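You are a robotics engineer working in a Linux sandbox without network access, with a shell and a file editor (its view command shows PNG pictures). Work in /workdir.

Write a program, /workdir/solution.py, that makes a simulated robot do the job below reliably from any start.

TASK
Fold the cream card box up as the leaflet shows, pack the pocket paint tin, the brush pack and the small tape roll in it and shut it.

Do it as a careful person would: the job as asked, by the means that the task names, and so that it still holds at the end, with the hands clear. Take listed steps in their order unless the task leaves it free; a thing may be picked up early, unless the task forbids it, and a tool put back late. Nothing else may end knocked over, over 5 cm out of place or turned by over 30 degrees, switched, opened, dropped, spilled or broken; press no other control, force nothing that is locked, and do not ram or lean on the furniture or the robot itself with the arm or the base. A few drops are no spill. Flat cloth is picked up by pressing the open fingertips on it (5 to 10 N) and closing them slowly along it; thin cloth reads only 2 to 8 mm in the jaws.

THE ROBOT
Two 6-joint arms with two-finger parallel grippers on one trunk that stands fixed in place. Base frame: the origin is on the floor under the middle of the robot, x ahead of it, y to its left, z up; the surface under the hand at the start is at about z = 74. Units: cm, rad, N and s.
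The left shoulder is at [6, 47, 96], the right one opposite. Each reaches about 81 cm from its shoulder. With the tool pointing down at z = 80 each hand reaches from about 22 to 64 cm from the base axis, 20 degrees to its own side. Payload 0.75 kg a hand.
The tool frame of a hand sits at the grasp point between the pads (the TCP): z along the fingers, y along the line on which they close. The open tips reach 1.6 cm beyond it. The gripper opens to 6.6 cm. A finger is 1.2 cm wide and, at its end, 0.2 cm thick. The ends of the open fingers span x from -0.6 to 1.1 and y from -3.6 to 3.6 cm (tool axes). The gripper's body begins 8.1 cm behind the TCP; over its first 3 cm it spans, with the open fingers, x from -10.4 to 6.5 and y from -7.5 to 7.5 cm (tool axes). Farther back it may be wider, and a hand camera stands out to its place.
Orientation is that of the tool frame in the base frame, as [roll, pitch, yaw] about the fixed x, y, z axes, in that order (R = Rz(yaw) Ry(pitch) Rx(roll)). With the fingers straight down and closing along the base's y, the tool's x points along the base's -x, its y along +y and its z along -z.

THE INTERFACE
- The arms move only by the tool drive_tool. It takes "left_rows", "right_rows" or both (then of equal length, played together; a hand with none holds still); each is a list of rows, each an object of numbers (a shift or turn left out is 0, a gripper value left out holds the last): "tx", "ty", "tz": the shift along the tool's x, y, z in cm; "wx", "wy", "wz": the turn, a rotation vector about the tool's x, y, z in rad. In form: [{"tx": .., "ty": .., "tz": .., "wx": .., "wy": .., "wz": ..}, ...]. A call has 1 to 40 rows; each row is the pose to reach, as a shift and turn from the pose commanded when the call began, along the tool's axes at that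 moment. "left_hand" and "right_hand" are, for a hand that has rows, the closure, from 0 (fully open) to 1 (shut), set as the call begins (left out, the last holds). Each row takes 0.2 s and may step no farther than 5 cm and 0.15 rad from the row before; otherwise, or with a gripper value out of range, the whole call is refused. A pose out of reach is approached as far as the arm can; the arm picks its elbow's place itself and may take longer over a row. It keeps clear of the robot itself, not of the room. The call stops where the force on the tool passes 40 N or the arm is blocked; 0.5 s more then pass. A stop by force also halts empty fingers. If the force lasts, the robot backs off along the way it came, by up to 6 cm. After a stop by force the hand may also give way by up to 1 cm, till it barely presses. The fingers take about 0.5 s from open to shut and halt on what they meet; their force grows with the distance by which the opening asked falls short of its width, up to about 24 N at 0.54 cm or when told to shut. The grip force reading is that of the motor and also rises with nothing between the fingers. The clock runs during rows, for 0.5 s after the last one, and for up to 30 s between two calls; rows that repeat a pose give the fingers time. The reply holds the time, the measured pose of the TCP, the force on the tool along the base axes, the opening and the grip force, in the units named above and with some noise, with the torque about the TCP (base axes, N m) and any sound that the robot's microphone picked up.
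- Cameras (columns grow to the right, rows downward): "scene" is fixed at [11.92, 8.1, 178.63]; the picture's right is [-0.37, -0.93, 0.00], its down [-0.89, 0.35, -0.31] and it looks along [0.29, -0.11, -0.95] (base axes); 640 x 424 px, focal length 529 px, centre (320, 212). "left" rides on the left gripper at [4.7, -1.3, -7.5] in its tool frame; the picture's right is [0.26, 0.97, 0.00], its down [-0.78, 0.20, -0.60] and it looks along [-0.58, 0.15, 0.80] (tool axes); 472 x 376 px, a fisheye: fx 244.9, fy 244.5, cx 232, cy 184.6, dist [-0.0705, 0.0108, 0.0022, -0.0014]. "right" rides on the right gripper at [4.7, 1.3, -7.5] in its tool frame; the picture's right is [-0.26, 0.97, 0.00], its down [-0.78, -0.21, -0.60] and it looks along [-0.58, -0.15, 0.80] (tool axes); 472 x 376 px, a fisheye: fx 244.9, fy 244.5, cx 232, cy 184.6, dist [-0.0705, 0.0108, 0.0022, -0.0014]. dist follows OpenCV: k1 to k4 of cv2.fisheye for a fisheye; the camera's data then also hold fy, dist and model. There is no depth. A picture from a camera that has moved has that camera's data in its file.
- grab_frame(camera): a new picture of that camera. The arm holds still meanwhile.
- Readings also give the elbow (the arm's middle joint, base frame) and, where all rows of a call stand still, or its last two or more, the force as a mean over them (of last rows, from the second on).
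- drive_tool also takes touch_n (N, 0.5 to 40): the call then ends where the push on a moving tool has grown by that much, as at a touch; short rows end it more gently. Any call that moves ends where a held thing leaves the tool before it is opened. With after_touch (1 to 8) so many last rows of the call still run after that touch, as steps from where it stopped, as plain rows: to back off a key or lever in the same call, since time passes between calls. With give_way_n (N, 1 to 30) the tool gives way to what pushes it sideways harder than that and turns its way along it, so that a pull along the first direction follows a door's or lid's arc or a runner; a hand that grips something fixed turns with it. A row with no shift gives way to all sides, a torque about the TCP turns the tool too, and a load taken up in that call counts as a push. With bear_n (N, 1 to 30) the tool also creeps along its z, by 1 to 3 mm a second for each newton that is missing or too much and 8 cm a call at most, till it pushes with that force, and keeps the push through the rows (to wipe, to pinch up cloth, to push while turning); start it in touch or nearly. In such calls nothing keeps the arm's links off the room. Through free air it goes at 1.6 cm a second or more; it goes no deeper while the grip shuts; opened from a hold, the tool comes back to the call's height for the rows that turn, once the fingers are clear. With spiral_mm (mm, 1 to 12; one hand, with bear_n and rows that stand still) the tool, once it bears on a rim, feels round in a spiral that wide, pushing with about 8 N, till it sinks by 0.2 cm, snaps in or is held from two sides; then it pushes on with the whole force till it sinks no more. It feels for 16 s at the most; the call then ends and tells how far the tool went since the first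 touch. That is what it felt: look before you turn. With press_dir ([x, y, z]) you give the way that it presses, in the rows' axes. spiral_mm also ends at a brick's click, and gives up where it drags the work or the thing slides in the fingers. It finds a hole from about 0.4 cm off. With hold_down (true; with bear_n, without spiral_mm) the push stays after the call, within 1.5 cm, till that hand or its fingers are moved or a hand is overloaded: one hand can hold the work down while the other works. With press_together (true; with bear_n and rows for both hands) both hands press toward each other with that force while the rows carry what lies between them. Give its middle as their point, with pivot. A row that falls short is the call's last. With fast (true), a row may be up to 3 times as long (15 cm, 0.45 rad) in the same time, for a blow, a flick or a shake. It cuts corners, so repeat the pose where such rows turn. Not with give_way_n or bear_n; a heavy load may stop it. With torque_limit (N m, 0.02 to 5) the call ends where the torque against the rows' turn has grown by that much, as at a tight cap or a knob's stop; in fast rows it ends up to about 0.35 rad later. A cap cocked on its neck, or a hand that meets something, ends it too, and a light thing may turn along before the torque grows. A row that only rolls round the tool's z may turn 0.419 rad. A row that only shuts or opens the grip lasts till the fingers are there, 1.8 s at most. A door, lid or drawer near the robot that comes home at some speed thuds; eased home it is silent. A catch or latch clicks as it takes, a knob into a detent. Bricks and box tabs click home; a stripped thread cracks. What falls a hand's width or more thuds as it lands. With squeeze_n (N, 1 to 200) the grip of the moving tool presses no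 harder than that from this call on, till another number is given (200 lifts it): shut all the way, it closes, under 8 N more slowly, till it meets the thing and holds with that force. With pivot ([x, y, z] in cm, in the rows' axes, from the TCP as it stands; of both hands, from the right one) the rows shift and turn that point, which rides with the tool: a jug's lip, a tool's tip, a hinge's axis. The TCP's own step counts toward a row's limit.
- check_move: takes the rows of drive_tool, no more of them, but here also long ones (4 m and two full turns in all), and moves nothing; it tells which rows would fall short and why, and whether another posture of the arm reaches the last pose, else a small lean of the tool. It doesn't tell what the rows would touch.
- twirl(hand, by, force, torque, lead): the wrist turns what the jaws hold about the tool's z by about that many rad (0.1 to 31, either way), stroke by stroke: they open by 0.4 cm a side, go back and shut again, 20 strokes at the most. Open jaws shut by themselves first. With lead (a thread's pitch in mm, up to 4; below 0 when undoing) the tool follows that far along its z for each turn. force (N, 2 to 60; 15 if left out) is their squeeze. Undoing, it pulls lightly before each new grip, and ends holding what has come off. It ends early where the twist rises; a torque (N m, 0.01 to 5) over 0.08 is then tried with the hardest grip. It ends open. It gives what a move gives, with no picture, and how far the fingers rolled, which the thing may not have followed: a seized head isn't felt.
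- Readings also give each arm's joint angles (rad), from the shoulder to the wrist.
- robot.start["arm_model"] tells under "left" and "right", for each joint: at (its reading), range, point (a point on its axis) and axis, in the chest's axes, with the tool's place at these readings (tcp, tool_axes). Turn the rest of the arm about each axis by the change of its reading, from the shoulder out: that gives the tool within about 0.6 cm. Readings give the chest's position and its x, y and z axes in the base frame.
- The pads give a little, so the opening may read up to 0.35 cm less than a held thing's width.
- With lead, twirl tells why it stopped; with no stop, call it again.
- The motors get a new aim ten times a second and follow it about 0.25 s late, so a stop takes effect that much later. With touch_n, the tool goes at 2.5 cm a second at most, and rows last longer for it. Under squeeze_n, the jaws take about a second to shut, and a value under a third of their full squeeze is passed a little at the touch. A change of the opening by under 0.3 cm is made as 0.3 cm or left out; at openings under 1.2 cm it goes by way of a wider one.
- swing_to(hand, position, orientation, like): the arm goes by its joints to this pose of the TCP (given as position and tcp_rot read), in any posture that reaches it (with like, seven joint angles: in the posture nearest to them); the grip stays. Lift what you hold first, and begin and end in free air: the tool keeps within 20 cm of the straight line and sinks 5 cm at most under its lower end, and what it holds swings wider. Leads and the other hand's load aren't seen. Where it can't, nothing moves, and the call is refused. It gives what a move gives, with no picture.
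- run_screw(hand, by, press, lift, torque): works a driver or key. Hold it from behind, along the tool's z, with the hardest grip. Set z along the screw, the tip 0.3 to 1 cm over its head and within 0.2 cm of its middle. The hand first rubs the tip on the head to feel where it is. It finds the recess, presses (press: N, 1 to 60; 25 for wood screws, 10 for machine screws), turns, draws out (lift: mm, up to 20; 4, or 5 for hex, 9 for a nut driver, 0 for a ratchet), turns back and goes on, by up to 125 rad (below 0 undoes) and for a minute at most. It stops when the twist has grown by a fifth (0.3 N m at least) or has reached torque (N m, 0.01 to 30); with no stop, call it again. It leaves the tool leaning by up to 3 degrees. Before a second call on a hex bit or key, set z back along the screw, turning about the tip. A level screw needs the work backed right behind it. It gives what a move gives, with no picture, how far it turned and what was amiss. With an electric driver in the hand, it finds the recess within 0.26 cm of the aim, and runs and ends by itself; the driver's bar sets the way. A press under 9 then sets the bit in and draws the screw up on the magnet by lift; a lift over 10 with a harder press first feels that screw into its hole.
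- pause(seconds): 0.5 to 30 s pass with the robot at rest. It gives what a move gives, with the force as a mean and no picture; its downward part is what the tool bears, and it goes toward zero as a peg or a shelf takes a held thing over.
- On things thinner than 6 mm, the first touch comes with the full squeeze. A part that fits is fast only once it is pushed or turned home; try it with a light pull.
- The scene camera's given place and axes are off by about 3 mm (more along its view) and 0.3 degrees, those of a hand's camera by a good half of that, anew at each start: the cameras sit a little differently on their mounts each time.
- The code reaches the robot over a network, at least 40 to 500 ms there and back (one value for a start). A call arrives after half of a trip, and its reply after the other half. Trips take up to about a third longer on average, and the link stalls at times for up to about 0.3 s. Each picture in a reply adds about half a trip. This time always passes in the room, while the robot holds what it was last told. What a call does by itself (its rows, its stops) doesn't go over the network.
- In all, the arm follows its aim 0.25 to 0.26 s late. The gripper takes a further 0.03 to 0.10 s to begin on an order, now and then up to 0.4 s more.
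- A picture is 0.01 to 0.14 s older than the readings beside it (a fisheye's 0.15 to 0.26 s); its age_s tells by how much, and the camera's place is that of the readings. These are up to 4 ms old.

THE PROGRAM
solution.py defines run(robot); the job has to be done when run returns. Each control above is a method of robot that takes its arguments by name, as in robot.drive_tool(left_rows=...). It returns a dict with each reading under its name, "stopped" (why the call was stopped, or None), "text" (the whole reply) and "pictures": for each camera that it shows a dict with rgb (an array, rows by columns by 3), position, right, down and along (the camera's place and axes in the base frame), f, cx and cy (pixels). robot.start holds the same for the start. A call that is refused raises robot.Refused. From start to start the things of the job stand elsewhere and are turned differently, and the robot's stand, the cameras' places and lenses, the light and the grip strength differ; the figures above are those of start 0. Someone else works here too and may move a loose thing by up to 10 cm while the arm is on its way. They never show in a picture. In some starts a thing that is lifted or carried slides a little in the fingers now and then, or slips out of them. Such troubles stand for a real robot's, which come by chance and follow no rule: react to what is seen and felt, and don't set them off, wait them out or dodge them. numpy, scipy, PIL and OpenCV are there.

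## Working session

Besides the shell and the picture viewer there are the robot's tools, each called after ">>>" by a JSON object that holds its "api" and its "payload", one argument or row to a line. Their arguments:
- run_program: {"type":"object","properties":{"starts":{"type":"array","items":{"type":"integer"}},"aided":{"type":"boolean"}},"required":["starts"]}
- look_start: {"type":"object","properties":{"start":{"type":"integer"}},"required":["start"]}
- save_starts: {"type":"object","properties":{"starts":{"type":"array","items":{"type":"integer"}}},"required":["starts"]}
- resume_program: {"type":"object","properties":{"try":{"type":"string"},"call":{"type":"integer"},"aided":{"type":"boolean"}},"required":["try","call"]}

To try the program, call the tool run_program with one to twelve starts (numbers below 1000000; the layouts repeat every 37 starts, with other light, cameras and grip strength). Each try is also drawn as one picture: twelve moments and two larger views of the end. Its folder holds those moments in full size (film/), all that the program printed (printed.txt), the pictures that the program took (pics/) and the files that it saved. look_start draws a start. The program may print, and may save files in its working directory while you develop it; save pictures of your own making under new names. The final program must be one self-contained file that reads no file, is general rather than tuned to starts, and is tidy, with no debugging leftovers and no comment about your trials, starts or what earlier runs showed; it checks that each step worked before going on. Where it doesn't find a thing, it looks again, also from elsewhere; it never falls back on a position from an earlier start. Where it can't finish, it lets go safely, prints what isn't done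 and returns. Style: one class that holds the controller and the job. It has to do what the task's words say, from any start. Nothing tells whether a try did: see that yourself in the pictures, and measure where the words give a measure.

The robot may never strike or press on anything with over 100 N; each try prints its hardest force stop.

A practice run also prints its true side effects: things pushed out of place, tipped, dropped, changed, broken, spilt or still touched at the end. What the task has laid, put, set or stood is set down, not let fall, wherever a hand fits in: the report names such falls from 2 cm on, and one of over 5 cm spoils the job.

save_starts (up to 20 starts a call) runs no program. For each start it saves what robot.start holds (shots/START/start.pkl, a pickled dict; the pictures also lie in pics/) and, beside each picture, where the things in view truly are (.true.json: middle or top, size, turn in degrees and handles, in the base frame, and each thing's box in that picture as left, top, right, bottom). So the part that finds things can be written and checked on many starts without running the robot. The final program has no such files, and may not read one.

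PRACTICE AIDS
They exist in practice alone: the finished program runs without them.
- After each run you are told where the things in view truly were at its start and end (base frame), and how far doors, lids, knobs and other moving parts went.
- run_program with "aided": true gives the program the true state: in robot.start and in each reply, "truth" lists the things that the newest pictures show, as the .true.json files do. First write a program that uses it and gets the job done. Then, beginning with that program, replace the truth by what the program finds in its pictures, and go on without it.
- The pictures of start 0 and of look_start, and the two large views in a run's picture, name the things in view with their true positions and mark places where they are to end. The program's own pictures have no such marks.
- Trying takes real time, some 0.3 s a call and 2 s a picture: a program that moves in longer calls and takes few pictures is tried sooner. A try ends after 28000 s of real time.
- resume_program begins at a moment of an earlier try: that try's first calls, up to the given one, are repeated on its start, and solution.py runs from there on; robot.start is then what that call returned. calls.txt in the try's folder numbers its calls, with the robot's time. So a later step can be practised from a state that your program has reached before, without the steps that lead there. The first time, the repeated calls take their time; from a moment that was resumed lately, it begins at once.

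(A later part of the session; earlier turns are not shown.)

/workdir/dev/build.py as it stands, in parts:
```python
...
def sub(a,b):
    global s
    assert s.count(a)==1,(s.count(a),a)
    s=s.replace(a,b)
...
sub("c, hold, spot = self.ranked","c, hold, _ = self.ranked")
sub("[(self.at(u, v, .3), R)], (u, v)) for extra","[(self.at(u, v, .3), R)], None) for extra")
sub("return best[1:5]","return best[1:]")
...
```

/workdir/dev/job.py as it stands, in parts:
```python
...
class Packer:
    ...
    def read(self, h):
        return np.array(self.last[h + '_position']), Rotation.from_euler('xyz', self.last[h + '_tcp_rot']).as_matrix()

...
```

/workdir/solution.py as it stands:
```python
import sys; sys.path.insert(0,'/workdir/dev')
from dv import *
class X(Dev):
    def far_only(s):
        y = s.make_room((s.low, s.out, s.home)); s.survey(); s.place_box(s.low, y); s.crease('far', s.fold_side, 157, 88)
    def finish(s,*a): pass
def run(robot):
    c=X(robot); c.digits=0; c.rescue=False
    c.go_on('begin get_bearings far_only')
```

```bash
cd /workdir/dev; cat p5.py
```

```text
    # ---- folding
    def hinge(self, name, along):
        """A point on a flat-lying panel's hinge, and the panel's outward direction, in the base frame."""
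        _, (u, v), out, _ = PANELS[name]
        return self.at(*(vec(u, along, .15) if out[0] else vec(along, v, .15))), self.B @ out

    @staticmethod
    def pad(p, R, out, gap, finger=1):
        """The pose that puts the end of the outer (1) or inner (-1) finger at p."""
        return p - R[:, 1] * np.sign(R[:, 1] @ out) * finger * gap / 2, R

    def pad_now(self, h, out, finger=1):
        p, R = self.tip(h)
        return p + R[:, 1] * np.sign(R[:, 1] @ out) * finger * self.gap(h) / 2

    @staticmethod
    def arc(pivot, out, radius, deg, off=0.):
        return pivot + (radius * cosd(deg) + off * sind(deg)) * out + (radius * sind(deg) - off * cosd(deg)) * W

    def bear(self, h, name, along, width, R, gap, force):
        """Set a fingertip on the table and press it against a flat panel's edge; gives the point that the tip then has to swing about."""
        pivot, out = self.hinge(name, along)
        edge = pivot + out * width; edge[2] = self.table
        self.go(h, *self.pad(edge + out * .8 + W * 1.5, R, out, gap), step=1.5, ease=2, grip=gap)
        self.go(h, *self.pad(edge + out * .7 + W * (.5 * abs(R[2, 0]) + .1), R, out, gap), step=.4, push=-5 * W)
        edge[2] = self.pad_now(h, out)[2]
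        self.go(h, *self.pad(edge + out * .1, R, out, gap), step=.3, push=-4 * W - 5 * out)
        self.shift(h, 0, push=-force * out - 3 * W, rows=5)
        self.goal[h] = self.tip(h)[0], R
        return self.pad_now(h, out) - out * width, out

    def pry(self, h, name, along, width, R, force):
        """Drag a flat panel's edge up along its arc with the fingertip."""
        pivot, out = self.bear(h, name, along, width, R, 6.6, force)
        for marks, push in (((4, 10, 16, 21), force), ((27, 33), force - 3), ((40, 48), force - 7)):
            self.move(h, [self.pad(self.arc(pivot, out, width, a), R, out, 6.6) for a in marks], step=.3, push=-push * out)
            self.wait(2.5)
            if (self.goal[h][0] - self.tip(h)[0]) @ out > 1.8: break
        self.goal[h], self.push[h] = (self.tip(h)[0], R), np.zeros(3)
        self.move(h, [self.pad(pivot + out * a + W * z, R, out, 6.6) for a, z in ((width, 3), (width + 1, 3))], step=.8)

    def pry_options(self, name, width, alongs, sweep, hands=HANDS, aside=4.):
        """The ways to pry a panel up at one place on its edge and then, nearer the hand's own side, lead the pad through sweep."""
        work = {h: [] for h in hands}
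        for h, along, sideways, flip in itertools.product(hands, alongs, (0, 10, 20, 30, 38, -10, -20, -30), (1, -1)):
            pivot, out = self.hinge(name, along)
            side = np.cross(W, out); side *= np.sign(side @ self.toward(h, pivot))
            R = lean(out, 7) @ lean(side, sideways) @ upright(out * flip)
            then = np.clip(along + aside * np.sign(side @ (self.hinge(name, along + 1)[0] - pivot)), min(alongs), max(alongs))
            poses = [(*self.pad(pivot + out * a + W * z, R, out, 6.6), 6.6) for a, z in ((width + .8, 0), (width * .6, width * .7), (-.5, 3))]
            poses += [(*self.pad(self.hinge(name, then)[0] + out * a + W * z, R, out, 3.3), 3.3) for a, z in [(width + .8, .4)] + sweep]
            work[h].append((abs(sideways - 10) * .7 + abs(along - np.mean(alongs)) * .5, poses, (along, then, R, sideways)))
        return work

    def scoop(self, h, name, along, width, R):
        """Get behind a panel that has been pried up, and carry its edge along on the pad."""
        (pivot, out), (M, t) = self.hinge(name, along), self.placed(name)
        edge = self.at(*(M @ self.B.T @ (pivot + out * width - self.O) + t)) - pivot
        reach, low = min(edge @ out + 1.5, width + 1), max(edge[2] - 2.2, .2)
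        self.move(h, [self.pad(pivot + out * reach + W * z, R, out, 3.3) for z in (6.5, low + .8)], step=1.5, grip=3.3)
        self.shift(h, -.8 * W, step=.4, push=-2 * W)
        self.shift(h, out * (edge @ out - .1 - reach), step=.3, ease=2, push=-4 * out - W)
        marks = [(a, z) for a, z in ((20, 1.2), (35, 1.4), (50, 1.5), (65, 1.5)) if width * cosd(a) < edge @ out or a == 65]
        self.move(h, [self.pad(self.arc(pivot, out, width, a) - out * .2 - W * z, R, out, 3.3) for a, z in marks], step=.5, push=-4 * out)

    def start_fold(self, name, width, alongs, sweep, holds, **options):
        """Hold the card, and get the other hand's finger behind a panel; gives both hands, the hinge and the finger's attitude."""
        h, (along, then, R, *info), other, hold = self.team(self.pry_options(name, width, alongs, sweep, **options), 6.6, lambda tag: holds(tag[0]))
        self.note(name, along, then, info)
        self.park(h); self.hold(other, *hold, force=16 if name == 'far' else 20)
        self.shift(other, 0, push=self.push[other] + 6 * self.hinge(name, along)[1])
        for tries, force in enumerate((14, 14, 17, 17, 0)):
            pivot, out = self.hinge(name, along)
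            self.travel(h, *self.pad(pivot + out * (width + 2) + 7 * W, R, out, 6.6), grip=6.6, height=7, squeeze_n=200)
            self.look(h, *[name][:tries])
            if self.angle[name] + sum(self.angle[n] for n in ('rim', 'front') if name == 'inner') > (10 if tries else 18): break
            if not force: raise InterruptedError(f'the {name} panel stays flat')
            self.pry(h, name, along, width, R, force); self.bend(**{name: 15})
        self.scoop(h, name, then, width, R)
        return h, other, *self.hinge(name, then), R

    def fold(self, name, width, to, alongs, holds, force=3):
        """Raise a flat panel and bend it far enough over for it to stay standing."""
        r = width - 1.1
        h, other, pivot, out, R = self.start_fold(name, width, alongs, [(0, r), (r * cosd(to), r * sind(to))], holds)
        corner, aim, bent = .55 * abs(R[2, 0]) * W, min(to, 144), 0
        def reach(r, a, off=0): return self.pad(self.arc(pivot, out, r, a, off) + corner * np.clip((a - 85) / 40, 0, 1), R, out, 3.3)
        def reached():
            d = self.pad_now(h, out) - corner - pivot
            return np.degrees(np.arctan2(d[2], d @ out)) % 360 + 4
        for shove in (3, 6, 9, 12):
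            self.move(h, [reach(r, 95, .2)], step=.6, rows=3, push=-shove * out); self.wait(1)
            if reached() > 84: break
        def push(down): return -down * W * (to > 120) - (shove - 2) * sind(aim) * out
        self.move(h, [reach(r, a, .2) for a in np.linspace(95, aim, 5)[1:]], step=.8, push=push(3))
        for _ in range(10):
            self.wait(2)
            before, bent = bent, reached()
            self.note('bent', round(bent), shove)
            if bent > to - 2: break
            last, aim = aim, min(max(aim + 7 * (bent < before + 3), min(bent + 12, to + 4)), bent + 30)
            if aim < last: self.goal[h] = self.tip(h)[0], R
            self.move(h, [reach(r, aim, .2)], step=.4, rows=2, push=push(force))
        self.wait(2)
        self.move(h, [reach(r + .2, a, .4) for a in np.linspace(to - 20, to * .6 - 28, 4)], step=1.5)
        self.bend(**{name: max(rest_angle(to), self.angle[name])}, **{n: -33 for n in HINGES if n.endswith(' ear') and PANELS[n][0] == name})
        self.park(h); self.let_go(other)

    def wall_point(self, u, front, rim, roll, r, off=0.):
        """A point on the inner wall's outer face, when it is rolled over by roll, of which the rim's crease takes its part."""
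        M, t = self.placed('inner', dict(self.angle, front=front, rim=rim, inner=roll - rim))
        return self.at(*(M @ vec(u, -13.76 - r, -.1 - off) + t))

    def raise_front(self):
        """Break the inner wall's crease while the table still backs the rim, then stand the front wall up."""
        sweep = [(0, 1.5), (-4, 5.5), (-8.5, 6)]
        h, other, _, out, R = self.start_fold('inner', 4.64, (-2, 0, 2), sweep, self.base_spots, hands=('right',), aside=0)
        u = (self.B.T @ (self.goal[h][0] - self.O))[0]
        self.move(h, [self.pad(self.wall_point(u, 2, 11, roll, r), R, out, 3.3) for roll, r in ((76, 3.1), (92, 2.9), (105, 2.7))], step=.6, push=-2 * W - 2 * out)
        self.wait(2)
        pivot, _ = self.bear(h, 'front', u, 5.75, R, 5, 14)
        for marks, push in (((4, 10, 16, 21), 14), ((27, 33, 40), 9), ((50, 62, 72), 3)):
            self.move(h, [self.pad(self.arc(pivot, out, 5.6, a) - W * np.interp(a, (30, 72), (0, 1.2)), R, out, 5) for a in marks], step=.3, push=-push * out)
            self.wait(1.5)
        self.go(h, *self.pad(self.at(u, -8.6, 4.2), R, out, 5), step=.4, push=-2.5 * out)
        self.wait(4)
        self.move(h, [self.pad(self.at(u, v, w), R, out, 5) for v, w in ((-10, 4.5), (-13, 5.5))], step=1.)
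        self.bend(front=51, rim=4, inner=44)
        self.shift(h, 5 * W)
        self.park(h); self.let_go(other)

    @staticmethod
    def base_spots(_): return [(c, 0, v) for c, v in ((0, 3.5), (1, 1.5), (2, 5.5), (2, -.5))]

    def comb(self, h, u, R):
        """Roll the inner wall down with one open finger; the other, once it is below the rim, keeps the front wall upright."""
        out, angle = -self.B[:, 1], self.angle
        first = angle['rim'] + angle['inner']
        def stroke(front, roll, tilt, off=0.):
            roll = max(roll, first); r = np.interp(roll, (100, 140), (2.7, 3.4))
            p = self.wall_point(u, front, max(angle['rim'], np.interp(roll, (45, 110, 168), (10, 30, 50))), roll, r, off)
            clear = np.interp(p[2] - self.table - 4 * sind(tilt), (3.6, 4.4), (.15, .9))
            gap = 5.2 if front < 90 else np.clip((self.at(u, -8.3 - clear) - p) @ out / cosd(tilt), 1.5, 5.2)
            return self.pad(p, lean(out, tilt) @ R, out, gap, -1), gap, (out * (12 * -sind(front + roll) + 4 * cosd(front + roll)) + W * (12 * cosd(front + roll) + 4 * sind(front + roll))) / r
        def behind(front, gap, off=.15): return self.pad(self.arc(self.at(u, -8.15, .15), out, 3.9, front, off), lean(out, 28) @ R, out, gap)
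        if first < 85:
            self.move(h, [self.pad(self.at(u, -16, 11.5), lean(out, 14) @ R, out, 5.2, -1)], step=2.)
            self.move(h, [stroke(angle['front'], 0, 14, off)[0] for off in (2.5, 1)], grip=5.2, step=1.5)
            self.move(h, [stroke(*mark, 14)[0] for mark in ((angle['front'], 0), (angle['front'] + 15, first + 15), (80, first + 20), (87, first + 25))], step=.8)
        else:
            p, S = behind(angle['front'], 6.6, .8)
            self.move(h, [(p - 5 * S[:, 2], S), (p, S)], step=1.5, ease=2)
            self.move(h, [behind(a, 6.6) for a in np.linspace(angle['front'], 90, 4)], step=.6, push=-3 * out)
            for gap in (5.4, 4.3, 3.4): self.move(h, [behind(90, gap)], grip=gap, rows=4, push=-3 * out)
        for roll, tilt in ((97, 14), (110, 14), (122, 12), (134, 9), (145, 6), (156, 3), (168, 0)):
            pose, gap, push = stroke(90, roll, tilt)
            if roll > (first + 25 if first < 85 else max(first, 115)): self.move(h, [pose], grip=gap, rows=5, step=.5, push=push)

    def roll_in(self, h='right', other='left'):
        """Comb the inner wall down and pinch the double wall, while the other hand holds the base."""
        along, out = self.B[:, 0], -self.B[:, 1]
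        def pinch(u, R): return self.at(u, -7.75, 1.3), R
        def room(p, R): return np.vstack([self.balls(h, p + z * W, R, 2) for z in (.5, 3, 5.5)])
        combs = [(c * .5 + abs(u), [(self.at(u, -15, 7), lean(out, 14) @ R, 5.2), (self.at(u, -6.5, 5), lean(out, 14) @ R, 5.2), (*pinch(u, R), 1.5)], (u, R))
                 for u in (0, -1.5, 1.5, -3, 3) for c, R in self.squared(out, (0, 8, 16, 24))]
        presses = [(a * .1 + b * .5 + abs(abs(w) - 6), [(p, S), (p - 5 * S[:, 2], S)], (w, S))
                   for w in (-7, -5.5, 5.5, 7) for a in (10, 20, 30, 40) for b in (0, 10, 20, 30) for flip in (1, -1)
                   for p, S in [(self.at(w, -7.55, 5.3), lean(along * np.sign(w), a) @ lean(-out, b) @ upright(along * flip))]]
        work = [(cost + c * .6, poses, (*tag, *press)) for cost, poses, tag in self.ranked(h, combs, 5.2, keep=24)
                for c, _, press in self.ranked(other, presses, 0, enough=1.5, avoid=room(*pinch(*tag)), panels=['near', 'far'])]
        _, (u, R, w, S), _, hold = self.team({h: work}, 5.2, self.base_spots, (0, 3, 6, 9))
        self.note('ridge', u, w, np.round(self.B.T @ S[:, 2], 2), np.round(self.B.T @ R[:, 2], 2))
        self.park(h); self.hold(other, *hold)
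        self.travel(h, self.at(u, -10, 13.5), R, grip=6.6, squeeze_n=200)
        self.look(h)
        self.comb(h, u, R)
        self.go(h, *pinch(u, R), step=.4)
        self.grip(h, 0, rows=8, squeeze_n=200)
        self.note('pinch', self.gap(h))
        if not .5 < self.gap(h) < 2.2: raise InterruptedError('the double wall is not in the fingers')
        self.close_wall(h, other)
        self.let_go(other)
        self.lock_tabs(h, other, w, S)
        self.firm = 'click' in self.heard
        self.bend(**(dict(front=88, rim=88, inner=92) if self.firm else dict(rim=30, inner=80)))
        self.shift(h, 4 * W)

    def close_wall(self, h, other):
        """The tabs may catch on the base short of their slots; lifting the pinched wall a little frees them."""
        low = self.goal[h][0]
        self.shift(other, 0, push=-12 * W, rows=2)
        self.go(h, self.tip(h)[0], push=0 * W, rows=3)
        for _ in range(8):
            self.wait(7)
            if self.gap(h) < 1: break
            self.shift(h, .1 * W, push=3.5 * W, rows=2)
        self.go(h, low, step=.4)
        if self.gap(h) > 1.3: raise InterruptedError('the double wall does not close')

    def lock_tabs(self, h, other, u, S):
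        """One hand presses the ridge while the other draws the inner wall down till its tabs stand in their slots; then both press."""
        out = -self.B[:, 1]
        def press(hand, spot, force, bite=7, pause=1):
            """Press harder bite by bite. The force is that of the reading, which must stay under the arm's limit."""
            for _ in range(5):
                missing = force - np.linalg.norm(self.last[hand + '_force']) if self.push[hand].any() else 8
                if missing < 2 or self.tip(hand)[0][2] < spot[2] - .9 or force > 30 and 'click' in self.heard: break
                self.go(hand, spot, push=(self.push[hand][2] - min(missing * .7, bite)) * W, step=.4, rows=4); self.wait(pause)
        def over(hand, spot):
            self.go(hand, spot + 1.3 * W, step=.6)
            return spot + out * ((spot - self.tip(hand)[0]) @ out) * .7
        self.bend(front=90, rim=58, inner=122)
        self.travel(other, self.at(u, -7.7, 5.2) - 7 * S[:, 2], S, grip=4); self.wait(.5)
        self.take_in(self.view(other), (), (.35, .35, .02))
        self.go(other, self.at(u, -7.7, 8.2), grip=0, rows=3)
        ridge = over(other, self.at(u, -7.7, 5.2))
        press(other, ridge, 29)
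        if 'click' not in self.heard:
            self.shift(h, 0, push=-20 * W, rows=4); self.wait(5)
            press(other, ridge, 37.5, 2.5, 4); self.wait(3)
        here = self.tip(h)[0]
        self.go(h, here, push=0 * W, rows=4)
        beside = vec(*(here + out * ((self.at(u, -7.8) - here) @ out) / 2)[:2], ridge[2])
        self.go(h, vec(*beside[:2], here[2] + 1), grip=2.4, rows=6, squeeze_n=200)
        self.go(h, beside + 1.8 * W, step=.6); self.grip(h, 0, rows=3)
        beside = over(h, beside)
        press(h, beside, 30); self.wait(4)
        self.go(h, beside + 2 * W, step=.6); self.go(other, ridge + 3 * W - 2 * out, step=.6)

    def press_rim(self, h, force):
        """Lay the back of the shut fingers on the front wall's rim."""
        out = self.B[:, 1]
        def rest(): return self.at(0, -6.9, 4.75)
        S = self.best(h, [(c, [(rest(), lean(out, -40) @ R)], lean(out, -40) @ R) for c, R in self.squared(out)], 0)
        self.hover(h, rest(), S)
        self.go(h, rest() + 2 * W); self.go(h, rest() + .5 * W, step=.6); self.go(h, rest(), step=.3, push=-force * W); self.wait(2)

    def wait(self, seconds): self.call('pause', seconds=seconds)

    def fold_side(self, name, to):
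        s = PANELS[name][2][0]
        self.fold(name, 4.95, to, (-5.5, -3, 0, 3, 5.5), lambda v: [(c, -s * u, v) for c, u in ((0, 3), (1, 5), (0, 1), (1, -1))], 8)

    def right_side(self, name):
        """Push a side upright again; the crease's friction keeps it there."""
        s = PANELS[name][2][0]
        def touch(a, v, R):
            M, t = self.placed(name, dict(self.angle, **{name: a}))
            return self.at(*(M @ vec(s * 13.6, v, -.7) + t)) + 1.4 * R[:, 2], R
        first = min(self.angle[name], 78) - 18
        work = {h: [(c, [touch(a, v, R) for a in (first, 95)], (v, R)) for v in (-4, 0, 4) for c, R in self.attitudes(h, self.at(s * 9, v), (0, 12, 24, 32))] for h in HANDS}
        h, (v, R), other, hold = self.team(work, 0, self.any_spots)
        self.park(h); self.hold(other, *hold, force=15)
        self.travel(h, *touch(first, v, R), grip=0)
        self.move(h, [touch(95, v, R)], step=.4, push=-2 * s * self.B[:, 0])
        self.wait(2)
        self.move(h, [touch(70, v, R)], step=.5)
        self.bend(**{name: 91})
        self.park(h); self.let_go(other)

    def any_spots(self, _):
        return [(0, u, v) for u in (-4, 0, 4) for v in (-4, 0, 4)] + [(14, 0, 10.5), (25, 0, 16)] + [(14, 0, -10.5), (25, 0, -16)] * bool(self.angle['front'] < 5)

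    def straddle_ear(self, name, a, tilt, flip, clear=0.):
        """The pose in which one open finger touches the ear's outer face, turned by a, and the other the side's inner face."""
        side, (_, v), out, _ = PANELS[name]
        angles = dict(self.angle, **{side: 83, name: a})
        (M, t), (N, n) = self.placed(name, angles), self.placed(side, angles)
        inward, along = self.B @ N[:, 2] * vec(1, 1, 0), -self.B @ out
        p, roll = self.at(*(M @ vec(PANELS[side][2][0] * 11, v + out[1] * 3.8, -.8) + t)), 0
        p[2] = self.table + np.interp(a, (60, 120), (3, 1.3))
        def under_edge(X, R, t):
            local = ((X - self.O) @ self.B - t) @ R
            return local[np.abs(local[:, 0]) < max(13.6, np.abs(local[:, 0]).min() + .1)]
        for _ in range(7):
            y = along * cosd(roll) + inward * sind(roll)
            R = lean(np.cross(W, y) * -np.sign(np.cross(W, along)[0]), tilt) @ upright(unit(y) * flip)
            pusher, prop = (under_edge(p + y * d + (RIDGES * [1, k * flip, 1]) @ R.T, *plane) for d, k, plane in ((0, -1, (M, t)), (6.6, 1, (N, n))))
            middle = under_edge(p[None], M, t)[0]
            move = self.B @ M @ vec(0, v + out[1] * 3.8 - middle[1], -clear - pusher[:, 2].max()) * vec(1, 1, 0)
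            p = p + move
            roll = np.clip(roll + 9.5 * (.3 + clear + np.interp(a, (80, 130), (0, 1)) - prop[:, 2].min() - move @ inward), -70, 70)
        return p + y * 3.3, R

    def fold_ear(self, name, to):
        """The side would tip and wedge the ear against the card below it, so one finger props it while the other leads the ear round."""
        first = self.angle[name]
        def sweep(tag, angles): return [self.straddle_ear(name, a, *tag) for a in angles]
        options = [(tilt * .6, poses, (tilt, flip)) for tilt in (0, 10, 18, 25, 32) for flip in (1, -1)
                   for poses in [[self.straddle_ear(name, first, tilt, flip, .9)] + sweep((tilt, flip), np.linspace(first, to, 5))]]
        h, tag, other, hold = self.team(dict.fromkeys(HANDS, options), 6.6, self.any_spots)
        self.note(name, tag)
        self.park(h); self.hold(other, *hold, force=15)
        p, R = self.straddle_ear(name, first, *tag, .9)
        self.travel(h, p - 7 * R[:, 2], R, grip=6.6, squeeze_n=200)
        self.look(h)
        self.go(h, *self.straddle_ear(name, first, *tag, .9), step=1., ease=1)
        self.move(h, sweep(tag, np.linspace(first, to, 16)), step=.8)
        self.wait(4)
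        self.move(h, sweep(tag, np.linspace(to - 20, to * .62 - 30, 5)), step=1.5)
        self.bend(**{name: rest_angle(to)})
        self.park(h); self.let_go(other)

    def fold_wing(self, name, to):
        s = PANELS[name][2][0]
        self.fold(name, 4.13, to, (20, 22.3, 24.5), lambda v: [(abs(w - v) * 4 + c, -s * u, w) for w in (16, 18, 20, 22.3, 24.5) for c, u in ((0, 3), (0, 5), (1, 0))])

    def fold_flap(self, name, to):
        self.fold('flap', 4.18, to, (-4, 0, 4), lambda u: [(c + abs(w - u) * 2, w, v) for c, v in ((0, 23), (2, 21), (5, 19)) for w in (-4, -2, 0, 2, 4)])

    def lid_point(self, back, lid, r, inside=0.):
        M, t = self.placed('lid', dict(self.angle, back=back, lid=lid))
        return self.at(*(M @ vec(0, 13.06 + r, inside) + t))

    def best(self, h, options, gap, **room):
        cost, _, tag = self.ranked(h, options, gap, **room)[0]
        self.note('best', h, round(cost))
        return tag

    def squared(self, out, sideways=(0, 10, 20, 30)):
        """(cost, R) of the ways the jaws may close along out."""
        side = np.cross(W, out)
        return [(abs(deg), lean(side, deg) @ upright(out * flip)) for flip in (1, -1) for deg in sorted({*sideways, *(-d for d in sideways)})]

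    def flap_point(self, back, lid, flap, r, inside=0.):
        M, t = self.placed('flap', dict(self.angle, back=back, lid=lid, flap=flap))
        return self.at(*(M @ vec(0, 28.4 + r, inside) + t))

    def lift_lid(self, h, to=52):
        out, flap = self.B[:, 1], self.angle['flap']
        def held(back, R):
            lid, bend = min(back / 4, 9), flap + 6 - back * .35
            return self.flap_point(back, lid, bend, 2.2, .15), lean(out, 90 - back - lid - bend) @ R
        R = self.best(h, [(c, [held(0, R), held(to, R)], R) for c, R in self.squared(out, (0,))], 3)
        p, S = held(0, R)
        self.travel(h, p - 4 * S[:, 2], S, grip=3)
        self.go(h, p, step=1.5, ease=2)
        self.grip(h, 0, rows=8, squeeze_n=9)
        self.move(h, [held(a, R) for a in np.linspace(0, to, 7)[1:]], step=1.2, push=2 * W)
        self.wait(4)
        self.move(h, [held(a, R) for a in (38, 24)], step=1.5)
        self.bend(back=rest_angle(to))
        self.grip(h, 4, squeeze_n=200)
        self.shift(h, -6 * self.goal[h][1][:, 2])

    def raise_lid(self, h, other):
        """Stand the back wall up and tip the lid forward; one finger ends on the lid, the other behind the wall."""
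        out = self.B[:, 1]
        def behind(back, lid, r):
            slope = max(back + lid, 78)
            p = self.lid_point(back, lid, 15.3) - (out * cosd(slope) + W * sind(slope)) * (15.3 - r) + out * .2
            return p + W * max(0, self.table + .6 - p[2])
        self.park(h); self.press_rim(other, 14)
        if self.angle['back'] < 12: self.lift_lid(h)
        R = self.best(h, [(c, [(p, lean(out, 42) @ R) for p in (self.at(0, 30, 1.5), behind(88, 12, 12), self.at(0, 6, 6.5))], lean(out, 42) @ R) for c, R in self.squared(out, (0,))], 0)
        def lead(gap, *marks, **options):
            for m in marks: self.move(h, [self.pad(behind(*m), R, out, gap, -1)], grip=gap, **options)
        back, lid = self.angle['back'], self.angle['lid']
        if back < 35:
            self.travel(h, self.at(0, 33, 3), R, grip=0); self.go(h, self.at(0, 31, .8))
            lead(0, (10, 0, 12), (24, 0, 11), (36, 7, 11), (50, 10, 11), (64, 12, 11.5), (78, 12, 12.3), (88, 12, 8), step=1.2)
            lead(1.5, (88, 12, 8), rows=2); lead(4, (88, 12, 8), rows=2); lead(6.6, (88, 12, 8), (90, 20, 6.5), (90, 35, 6), step=1.2)
        else:
            self.travel(h, *self.pad(behind(back, lid, 7) + 3 * out, R, out, 6.6, -1), grip=6.6)
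            lead(6.6, (back, lid, 7), (70, lid, 6.5), (86, lid, 6), step=.8)
        lid = np.clip(lid + 8, 55, 66)
        lead(6.6, (90, lid, 5.1 / sind(lid)), step=.4, push=-2 * out - 2 * W)
        self.shift(h, 0, push=-1.5 * W, rows=2)
        self.bend(back=89, lid=lid)
        if self.tip(h)[0][2] > self.goal[h][0][2] + .7: raise InterruptedError('the lid does not come down')
        self.let_go(other); self.shift(other, -5 * out + W)

    def tuck(self, h):
        """Take the corner between lid and flap in the jaws, bend the flap under, lower it into the box and press the lid home."""
        out = self.B[:, 1]
        def straddle(lid, flap, r, R):
            a, b = self.lid_point(89, lid, 12.6), self.flap_point(89, lid, flap, r)
            d = a - b
            return (a + b) / 2, lean(out, -np.degrees(np.arctan2(d[2], d @ out))) @ R, np.linalg.norm(d)
        R = self.best(h, [(c, [straddle(a, f, 3.3, R) for a, f in ((55, 50), (78, 108))], R) for c, R in self.squared(out, (0,))], 4)
        lid, flap = max(self.angle['lid'] + 3, 60), np.clip(self.angle['flap'], 60, 70) - 14
        marks = [(lid - 8, flap, 3.6), (lid, flap, 3.6), (lid + 2, flap + 14, 3.6), (max(lid + 3, 67), 80, 3.5), (max(lid + 4, 69), 96, 3.3), (max(lid + 5, 71), 110, 3.2)]
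        ajar = [(70, 55, 3.6), (74, 62, 3.6), (75, 85, 3.2)]
        p, S, _ = straddle(*(ajar if lid > 73 else marks)[0], R)
        self.travel(h, p - 4 * S[:, 2], S, grip=6.6, height=16, squeeze_n=200)
        for marks in (ajar if lid > 73 else marks, ajar, ajar):
            for mark in marks + [(75, 110, 3.1), (79.5, 108, 2.8), (83, 104, 2.1)]:
                p, S, gap = straddle(*mark, R)
                self.go(h, p, S, grip=gap, rows=5, step=.5, push=3 * out if mark[1] > 75 else None)
            self.bend(back=89, lid=83, flap=92)
            for a, deg, gap in ((84, 25, gap), (85, 12, 4.5), (86, 5, 6.6), (88, 0, 6.6), (90, 0, 6.6), (92, 0, 6.6), (93.5, 0, 6.6), (95, 0, 6.6)):
                self.move(h, [self.pad(self.lid_point(89, a, 12.6), lean(out, -deg) @ R, out, gap)], grip=gap, rows=3, step=.4, push=-3 * W)
                if self.last[h + '_force'][2] > 17: break
            self.wait(2)
            self.shut = self.pad_now(h, out)[2] < self.table + 5.7
            self.shift(h, 2.5 * W, step=.3)
            if self.shut: break
        self.bend(back=88, lid=93 if self.shut else 80, flap=88)
```

```bash
cd /workdir/dev; cat p6.py
```

```text
    # ---- the job
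    def look(self, h, *names):
        """Check the box's place, and the named panels, from where the hand stands."""
        self.wait(.5)
        before = self.O
        if self.take_in(self.view(h), names, (.35, .35, .02)) is False and not self.mishaps or np.linalg.norm(self.O - before) > 2:
            raise InterruptedError('the box is not where it was')

    def upper_first(self): return sorted(HANDS, key=lambda h: self.goal[h][0][2], reverse=True)

    def overview(self):
        for h in self.upper_first(): self.park(h)
        self.wait(.5)
        return self.view('scene')

    def vantage(self, target, hands=HANDS):
        """A picture from over a point."""
        target = vec(*target[:2], self.table + 2)
        def options(h):
            return [(c + 8 * abs(R[:, 0] @ self.B[:, 1]), [(target + R @ (TIP - self.mount[h][0] - vec(-7.5, 0, 32)), R)], h) for c, R in self.attitudes(h, target, (0, 12, 24))]
        _, poses, h = min((self.ranked(h, options(h), 6.6)[0] for h in hands), key=lambda o: o[0])
        for k in self.upper_first():
            if k != h or self.mishaps: self.park(k)
        if h in self.astray: self.gauge(h)
        self.travel(h, *poses[0], grip=6.6, squeeze_n=200); self.wait(.5)
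        self.watcher = h
        return self.view(h)

    def survey(self, *names):
        """Find where the box lies and how far the named panels are bent, from one place after another till a picture shows it all."""
        found = False
        for aside in (0, 4, -5, 8, -1):
            target = np.mean([self.panel_block(n)[0] for n in names or ['base']], 0) * .75 + self.at(0, 4) * .25 + self.B[:, 1] * aside
            view = self.vantage(target, [HANDS[aside < 0]] if aside else HANDS)
            if self.take_in(view, names, (.9, .9, .05)) or self.take_in(view, names, (.9, .9, .05), True):
                found = True
                if all(view['agreed'][[name in lineage(n) for n in PANELS]].sum() > 3 for name in names): return
            elif not found: self.take_in(self.overview(), (), (.9, .9, .05), True)
        if not found: raise RuntimeError('the box is not to be seen')

    def back_off(self, why):
        """Set down what is held, open the jaws and draw both hands back, the one that holds the card down last."""
        self.note('BACK OFF', why)
        load, self.load = self.load, None
        self.mishaps += 1
        with suppress(InterruptedError):
            if load and self.gap('right') > 1: self.go('right', vec(*self.goal['right'][0][:2], self.table + 1), step=.5, touch_n=12)
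        for h in sorted(HANDS, key=self.gap, reverse=True):
            if self.goal[h][0][2] > self.table + 16: continue
            with suppress(InterruptedError): self.shift(h, .3 * W, grip=6.6 * (self.gap(h) > .15), rows=6, squeeze_n=200)
            with suppress(InterruptedError): self.shift(h, -3 * self.goal[h][1][:, 2] + 4 * W, step=1.)

    def step(self, what, act, check=None):
        self.note('==', what)
        try:
            act(); self.mishaps = 0
        except InterruptedError as why: self.back_off(why)
        for _ in range(3):
            try: return (check or self.survey)()
            except InterruptedError as why: self.back_off(why)
        raise RuntimeError(what)

    def attempt(self, what, done, act, tries=4, check=None):
        """Act and look until a step is done."""
        for _ in range(tries):
            if done(): return
            self.place_box(*self.place, 2.2)
            self.step(what, act, check)
        if not done(): raise RuntimeError(what)

    def crease(self, name, fold, over, least):
        """Bend a panel over by more each time, until it stays at the least angle."""
        def act():
            nonlocal over
            if self.angle[name] > .6 * least: over = min(over + (least + 4 - self.angle[name]), 176)
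            fold(name, over)
        self.attempt(f'folding the {name} panel', lambda: self.angle[name] > least, act, check=lambda: self.survey(*[PANELS[name][0]] * name.endswith(' ear'), name))

    def find_blank(self):
        middle = np.mean([self.robot.start[h + '_position'][1] for h in HANDS]) + 15
        for y in (middle, middle - 14, middle + 14):
            self.x[PLACE] = 42, y, 0
            self.park(HANDS[bool(y < middle)])
            views = [self.overview(), *map(self.view, HANDS)]
            if any(self.search(view, np.arange(-180, 180, 3)) for view in views): return
        raise RuntimeError('the box is not to be seen')

    def begin(self):
        """Find the blank, and learn from looking at it how the arms and their cameras truly stand."""
        self.find_blank()
        for h in HANDS:
            if not any(self.calibrate(h) or self.find_blank() for _ in range(3)): raise RuntimeError(f'the {h} camera does not show the box')
        self.doubt(slice(SLACK.start), 0)

    def get_bearings(self):
        self.near, self.far, self.right = self.O[0] - 12, self.O[0] + 14, self.O[1] - 29
        views = [self.look_down(x, self.O[1] - dy, 18) for x, dy in ((40, 30), (24, 24))] + [self.overview(), *map(self.view, HANDS)]
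        for _ in range(2): self.measure_table(views)
        for view in views[::-1]:
            poses = {n: self.spot(view, n) for n in SIZES}
            self.items.update({n: p for n, p in poses.items() if p is not None})
        for name in SIZES:
            if name not in self.items: self.find(name)
        self.out, self.home, self.low = max(self.near + 16.8, 40.3), max(self.near + 7.5, 36), max(self.near + 10, 38)

    def fold_walls(self):
        y = self.make_room((self.low, self.out, self.home))
        self.survey()
        for side, x in (('far', self.low), ('near', self.out)):
            self.place_box(x, y)
            self.crease(side, self.fold_side, 157, 88)

    def fold_ears(self):
        y = self.O[1]
        self.place_box(self.home, y)
        for name in HINGES:
            if name.endswith(' ear'): self.crease(name, self.fold_ear, *((148, 66) if 'front' in name else (167, 88.5)))
        self.place_box(self.low, y)

    def fold_front(self):
        def rolled(): return self.angle['front'] > 82 and self.angle['rim'] + self.angle['inner'] > 168
        def roll():
            if not rolled(): self.heard = ''
            self.raise_front() if self.angle['front'] < 35 else self.roll_in()
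        def check(): self.survey(*['front'] * (not self.firm))
        self.attempt('raising the front wall', lambda: self.angle['front'] > 35, self.raise_front, 5, check)
        for side in () if rolled() else ('near', 'far'):
            self.bend(**{side: min(self.angle[side], 79)})
            self.attempt(f'righting the {side} side', lambda: self.angle[side] > 85, lambda: self.right_side(side), 3, lambda: self.survey(side))
        self.attempt('rolling the front wall in', lambda: self.firm, roll, 6, check)

    def pack_all(self):
        for name in SIZES: self.find(name)
        clear = [y + 11.8 for name, pose in self.items.items() for x, y in footprint(name, pose) if abs(x - self.low) < 13]
        self.place_box(self.low, min(max(self.right + 10.5, -7, *clear), self.O[1]))
        for name in SIZES: self.pack(name)

    def fold_lid(self):
        y = max(self.right + 5.5, -17)
        wings = {'near wing': max(self.near + 15.6, 39.5), 'far wing': self.home}
        for _ in range(3):
            for name, x in wings.items():
                if self.angle[name] <= 89: self.place_box(x, y)
                self.crease(name, self.fold_wing, 162, 89)
            self.crease('flap', self.fold_flap, 114, 52)
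            self.place_box(self.low, max(self.right + 9.5, -7))
            self.survey(*wings)
            if all(self.angle[name] > 89 for name in wings): return

    def shut_lid(self):
        def bent(): return self.angle['back'] + self.angle['lid']
        def act():
            self.shut, propped = False, bent() < 155
            try:
                if propped: self.raise_lid('left', 'right')
                self.tuck('right')
            except InterruptedError:
                if self.angle['back'] > 48 and self.angle['lid'] < 70: self.bend(back=46, lid=rest_angle(self.angle['lid']), flap=62)
                raise
            if propped: self.shift('left', 3 * W + 5 * self.B[:, 1])
            self.shift('right', 7 * W); self.wait(5)
        self.attempt('shutting the lid', lambda: self.shut and bent() > 160, act, 5, lambda: self.survey('back'))

    def work(self, *stages):
        """Do the stages in turn; one that is cut short is taken up again from what has been reached."""
        stages = stages or (self.begin, self.get_bearings, self.fold_walls, self.fold_ears, self.fold_front, self.pack_all, self.fold_lid, self.shut_lid)
        for i, stage in enumerate(stages):
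            self.note('#####', stage.__name__)
            for left in (3, 2, 1, 0):
                try:
                    stage()
                    break
                except (InterruptedError, RuntimeError, self.robot.Refused) as why:
                    self.back_off(why)
                    if left < 3 * isinstance(why, RuntimeError) or not left: return self.finish(why, stages[i:])
        self.finish()

    def finish(self, why=None, undone=()):
        for h in self.upper_first():
            with suppress(InterruptedError, self.robot.Refused): self.park(h)
        print(f'Given up ({why}). Not done: ' + ', '.join(s.__name__.replace('_', ' ') for s in undone) if undone else 'The box is folded, packed and shut.')
```

```bash
cd /workdir/dev; python3 - <<'EOF'
s=open('build.py').read()
s=s.replace('''sub("[(self.at(u, v, .3), R)], (u, v)) for extra","[(self.at(u, v, .3), R)], None) for extra")''','''sub("for d in retreat], (u, v)) for extra","for d in retreat], None) for extra")''')
open('build.py','w').write(s)
EOF
python3 build.py; cd /workdir; python3 - <<'EOF'
import ast,sys,builtins
src=open('/workdir/solution.py').read()
t=ast.parse(src)
# unused locals
for f in ast.walk(t):
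    if isinstance(f,ast.FunctionDef):
        st={n.id for n in ast.walk(f) if isinstance(n,ast.Name) and isinstance(n.ctx,ast.Store)}|{a.arg for a in f.args.args}
        ld={n.id for n in ast.walk(f) if isinstance(n,ast.Name) and isinstance(n.ctx,ast.Load)}
        un=st-ld-{'_','self'}
        if un: print(f.name,f.lineno,un)
# unused methods / globals
names=[n.attr for n in ast.walk(t) if isinstance(n,ast.Attribute)]+[n.id for n in ast.walk(t) if isinstance(n,ast.Name) and isinstance(n.ctx,ast.Load)]
for f in ast.walk(t):
    if isinstance(f,ast.FunctionDef) and f.name not in names: print('unused def',f.name)
for n in t.body:
    if isinstance(n,ast.Assign):
        for x in ast.walk(n):
            if isinstance(x,ast.Name) and isinstance(x.ctx,ast.Store) and x.id not in names: print('unused global',x.id)
    if isinstance(n,(ast.Import,ast.ImportFrom)):
        for a in n.names:
            if (a.asname or a.name) not in names: print('unused import',a.name)
st={n.attr for n in ast.walk(t) if isinstance(n,ast.Attribute) and isinstance(n.ctx,ast.Store)}
ld={n.attr for n in ast.walk(t) if isinstance(n,ast.Attribute) and isinstance(n.ctx,ast.Load)}
print('attrs never read',st-ld)
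print(max(map(len,src.split('\n'))), len(src))
EOF
grep -n "print(\|open(" solution.py
```

```text
1611 lines
observe 582 {'sizes'}
find 915 {'i'}
carry 986 {'change', 'G'}
lies_packed 1025 {'y', 'yaw', 'x'}
fold_flap 1339 {'name'}
back_off 1469 {'why'}
unused def run
unused def __init__
attrs never read set()
197 102348
91:def footprint(name, pose):
772:                top = footprint(name, a)
848:        room = self.room_map([footprint(n, p) for n, p in self.items.items() if n not in self.packed])
884:        others = self.room_map([footprint(n, p) for n, p in items.items() if n != name])
894:            pry = [footprint('tape roll', vec(xs[-1], y - 19.5, 0))]
899:                    outline = footprint(name, items[name])
943:        room = self.room_map(self.box_track([])[:len(PANELS)] + [footprint(n, self.items[n]) for n in things])
944:        outline = footprint(name, self.items[name]); outline = np.linspace(outline, np.roll(outline, 1, 0), 5).reshape(-1, 2)
957:        lane = self.room_map([footprint(name, self.items[name] + d * t) for t in np.linspace(0, 1, 8)])
960:            outline = footprint(n, self.items[n])
1026:        x, y, yaw = self.items[name]; u, v = ((footprint(name, self.items[name]) - self.O[:2]) @ self.B[:2, :2]).T
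1560:        clear = [y + 11.8 for name, pose in self.items.items() for x, y in footprint(name, pose) if abs(x - self.low) < 13]
1606:        print(f'Given up ({why}). Not done: ' + ', '.join(s.__name__.replace('_', ' ') for s in undone) if undone else 'The box is folded, packed and shut.')
```

```bash
cd /workdir/dev; python3 - <<'EOF'
from ed import sub
import inspect,ed
print(inspect.getsource(ed))
EOF
awk 'length>160{print FILENAME":"FNR": "length}' /workdir/solution.py | wc -l; awk 'length>160{print FNR": "$0}' /workdir/solution.py
```

```text
def sub(f,*pairs):
    s=open(f).read()
    for a,b in zip(pairs[::2],pairs[1::2]):
        assert s.count(a)==1,(f,a,s.count(a)); s=s.replace(a,b)
    open(f,'w').write(s)
def between(f,a,b,new):
    s=open(f).read(); i=s.index(a); j=s.index(b,i+1) if b else len(s); open(f,'w').write(s[:i]+new+s[j:])

24
50:         p[name + ' wing'] = ('lid', (s * 8.2, 21), s * U, side([(8.3, 13.85), (9.3, 14.2), (10.3, 15.05), (11.3, 16.4), (12.33, 18.35), (12.33, 26.3), (8.3, 27.8)]))
111:         self.P = np.diag(np.r_[[.02, .02, .02, .04, .04, .04] * 2, [.15, .15, .25, .004, .004, .004] * 2, .3, .3, .6, [.006] * 3, np.zeros(9 + len(HINGES))] ** 2)
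225:                 return self.move(h, path[min(np.argmin([self.steps(self.goal[h], pose, .01, .001) for pose in path]) + 1, len(path) - 1):], step, swing, push, **options)
266:         places = [(d, [(vec(30, np.clip(self.O[1] + 4 + s * (29 + d), -40, 46), self.table + 17), upright(heading(90 - s * 58)))], None) for d in (0, 6, 12, 18, 24)]
452:         view['robot'] = np.vstack([self.hand_balls(h)[:10] * [1, 1, 1, 1.15] if h == name else np.vstack([self.hand_balls(h), self.arm_balls(h)]) for h in HANDS])
499:         covered = [n.endswith('front ear') and a['front'] > 80 or n.endswith(('back ear', 'wing', 'flap', 'inner')) and a['back'] + a['lid'] > 160 for n in PANELS]
518:         if (seen & ~lined).any(): seen &= lined | (self.sample(view['warmth'], pixel + 5 * n) < np.median(self.sample(view['warmth'], (pixel - 4 * n)[seen & ~lined])) + .14)
615:             return ([rolled(0, roll) for roll in range(0, 80, 4)] + [rolled(front, roll) for front in (15, 28, 36, 42, 46, 49, 52, 55, 59) for roll in range(20, 130, 5)]
704:                                          (0, 6, 7, -80, 5, 0), (-6, 0, 8, 100, 20, -90), (0, 16, 12, 45, 10, 0), (-5, -5, 13, -45, 20, 40), (3, 0, 12, 0, 25, 0)):
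748:         self.blocks = [(vec(self.far, end + 25, self.table) + tilt @ vec(4, 0, 16), tilt, vec(4, 25, 18)), (vec(0, 0, self.table), np.eye(3), vec(17.7, 70, 11.3))]
759:         mask = {'paint tin': warmth < -.24, 'brush pack': (red > .42) & (warmth < 1.75 * red), 'tape roll': (warmth - red > .34) & (red < .45 * (warmth - red))}[name]
804:         spots = [(0, u, 10.6) for u in (-11, 11) if self.angle['far'] + self.angle['near'] < 5] + [(3, u, 25) for u in (-6, 0, 6)] + [(10, 0, 10.6)] * (pins[0][2] < -10)
851:         for x, y in itertools.product(np.arange(max(self.near + 7.5, 34), self.far - 15, 2), np.arange(max(self.right + 5.5, -17) if self.packed else max(self.right + 10, -8), self.right + 43, 2)):
905:                     work = [4 + np.linalg.norm((p - self.items[n])[:2]) * .2 + (len(moves) - i) * .4 * max(self.stretch(self.items[n]) - 60, 0) for i, (n, p) in enumerate(moves)]
1153:         self.move(h, [self.pad(self.wall_point(u, 2, 11, roll, r), R, out, 3.3) for roll, r in ((76, 3.1), (92, 2.9), (105, 2.7))], step=.6, push=-2 * W - 2 * out)
1178:             return self.pad(p, lean(out, tilt) @ R, out, gap, -1), gap, (out * (12 * -sind(front + roll) + 4 * cosd(front + roll)) + W * (12 * cosd(front + roll) + 4 * sind(front + roll))) / r
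1183:             self.move(h, [stroke(*mark, 14)[0] for mark in ((angle['front'], 0), (angle['front'] + 15, first + 15), (80, first + 20), (87, first + 25))], step=.8)
1283:         work = {h: [(c, [touch(a, v, R) for a in (first, 95)], (v, R)) for v in (-4, 0, 4) for c, R in self.attitudes(h, self.at(s * 9, v), (0, 12, 24, 32))] for h in HANDS}
1294:         return [(0, u, v) for u in (-4, 0, 4) for v in (-4, 0, 4)] + [(14, 0, 10.5), (25, 0, 16)] + [(14, 0, -10.5), (25, 0, -16)] * bool(self.angle['front'] < 5)
1337:         self.fold(name, 4.13, to, (20, 22.3, 24.5), lambda v: [(abs(w - v) * 4 + c, -s * u, w) for w in (16, 18, 20, 22.3, 24.5) for c, u in ((0, 3), (0, 5), (1, 0))])
1384:         R = self.best(h, [(c, [(p, lean(out, 42) @ R) for p in (self.at(0, 30, 1.5), behind(88, 12, 12), self.at(0, 6, 6.5))], lean(out, 42) @ R) for c, R in self.squared(out, (0,))], 0)
1411:         marks = [(lid - 8, flap, 3.6), (lid, flap, 3.6), (lid + 2, flap + 14, 3.6), (max(lid + 3, 67), 80, 3.5), (max(lid + 4, 69), 96, 3.3), (max(lid + 5, 71), 110, 3.2)]
1448:             return [(c + 8 * abs(R[:, 0] @ self.B[:, 1]), [(target + R @ (TIP - self.mount[h][0] - vec(-7.5, 0, 32)), R)], h) for c, R in self.attitudes(h, target, (0, 12, 24))]
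1503:         self.attempt(f'folding the {name} panel', lambda: self.angle[name] > least, act, check=lambda: self.survey(*[PANELS[name][0]] * name.endswith(' ear'), name))
```

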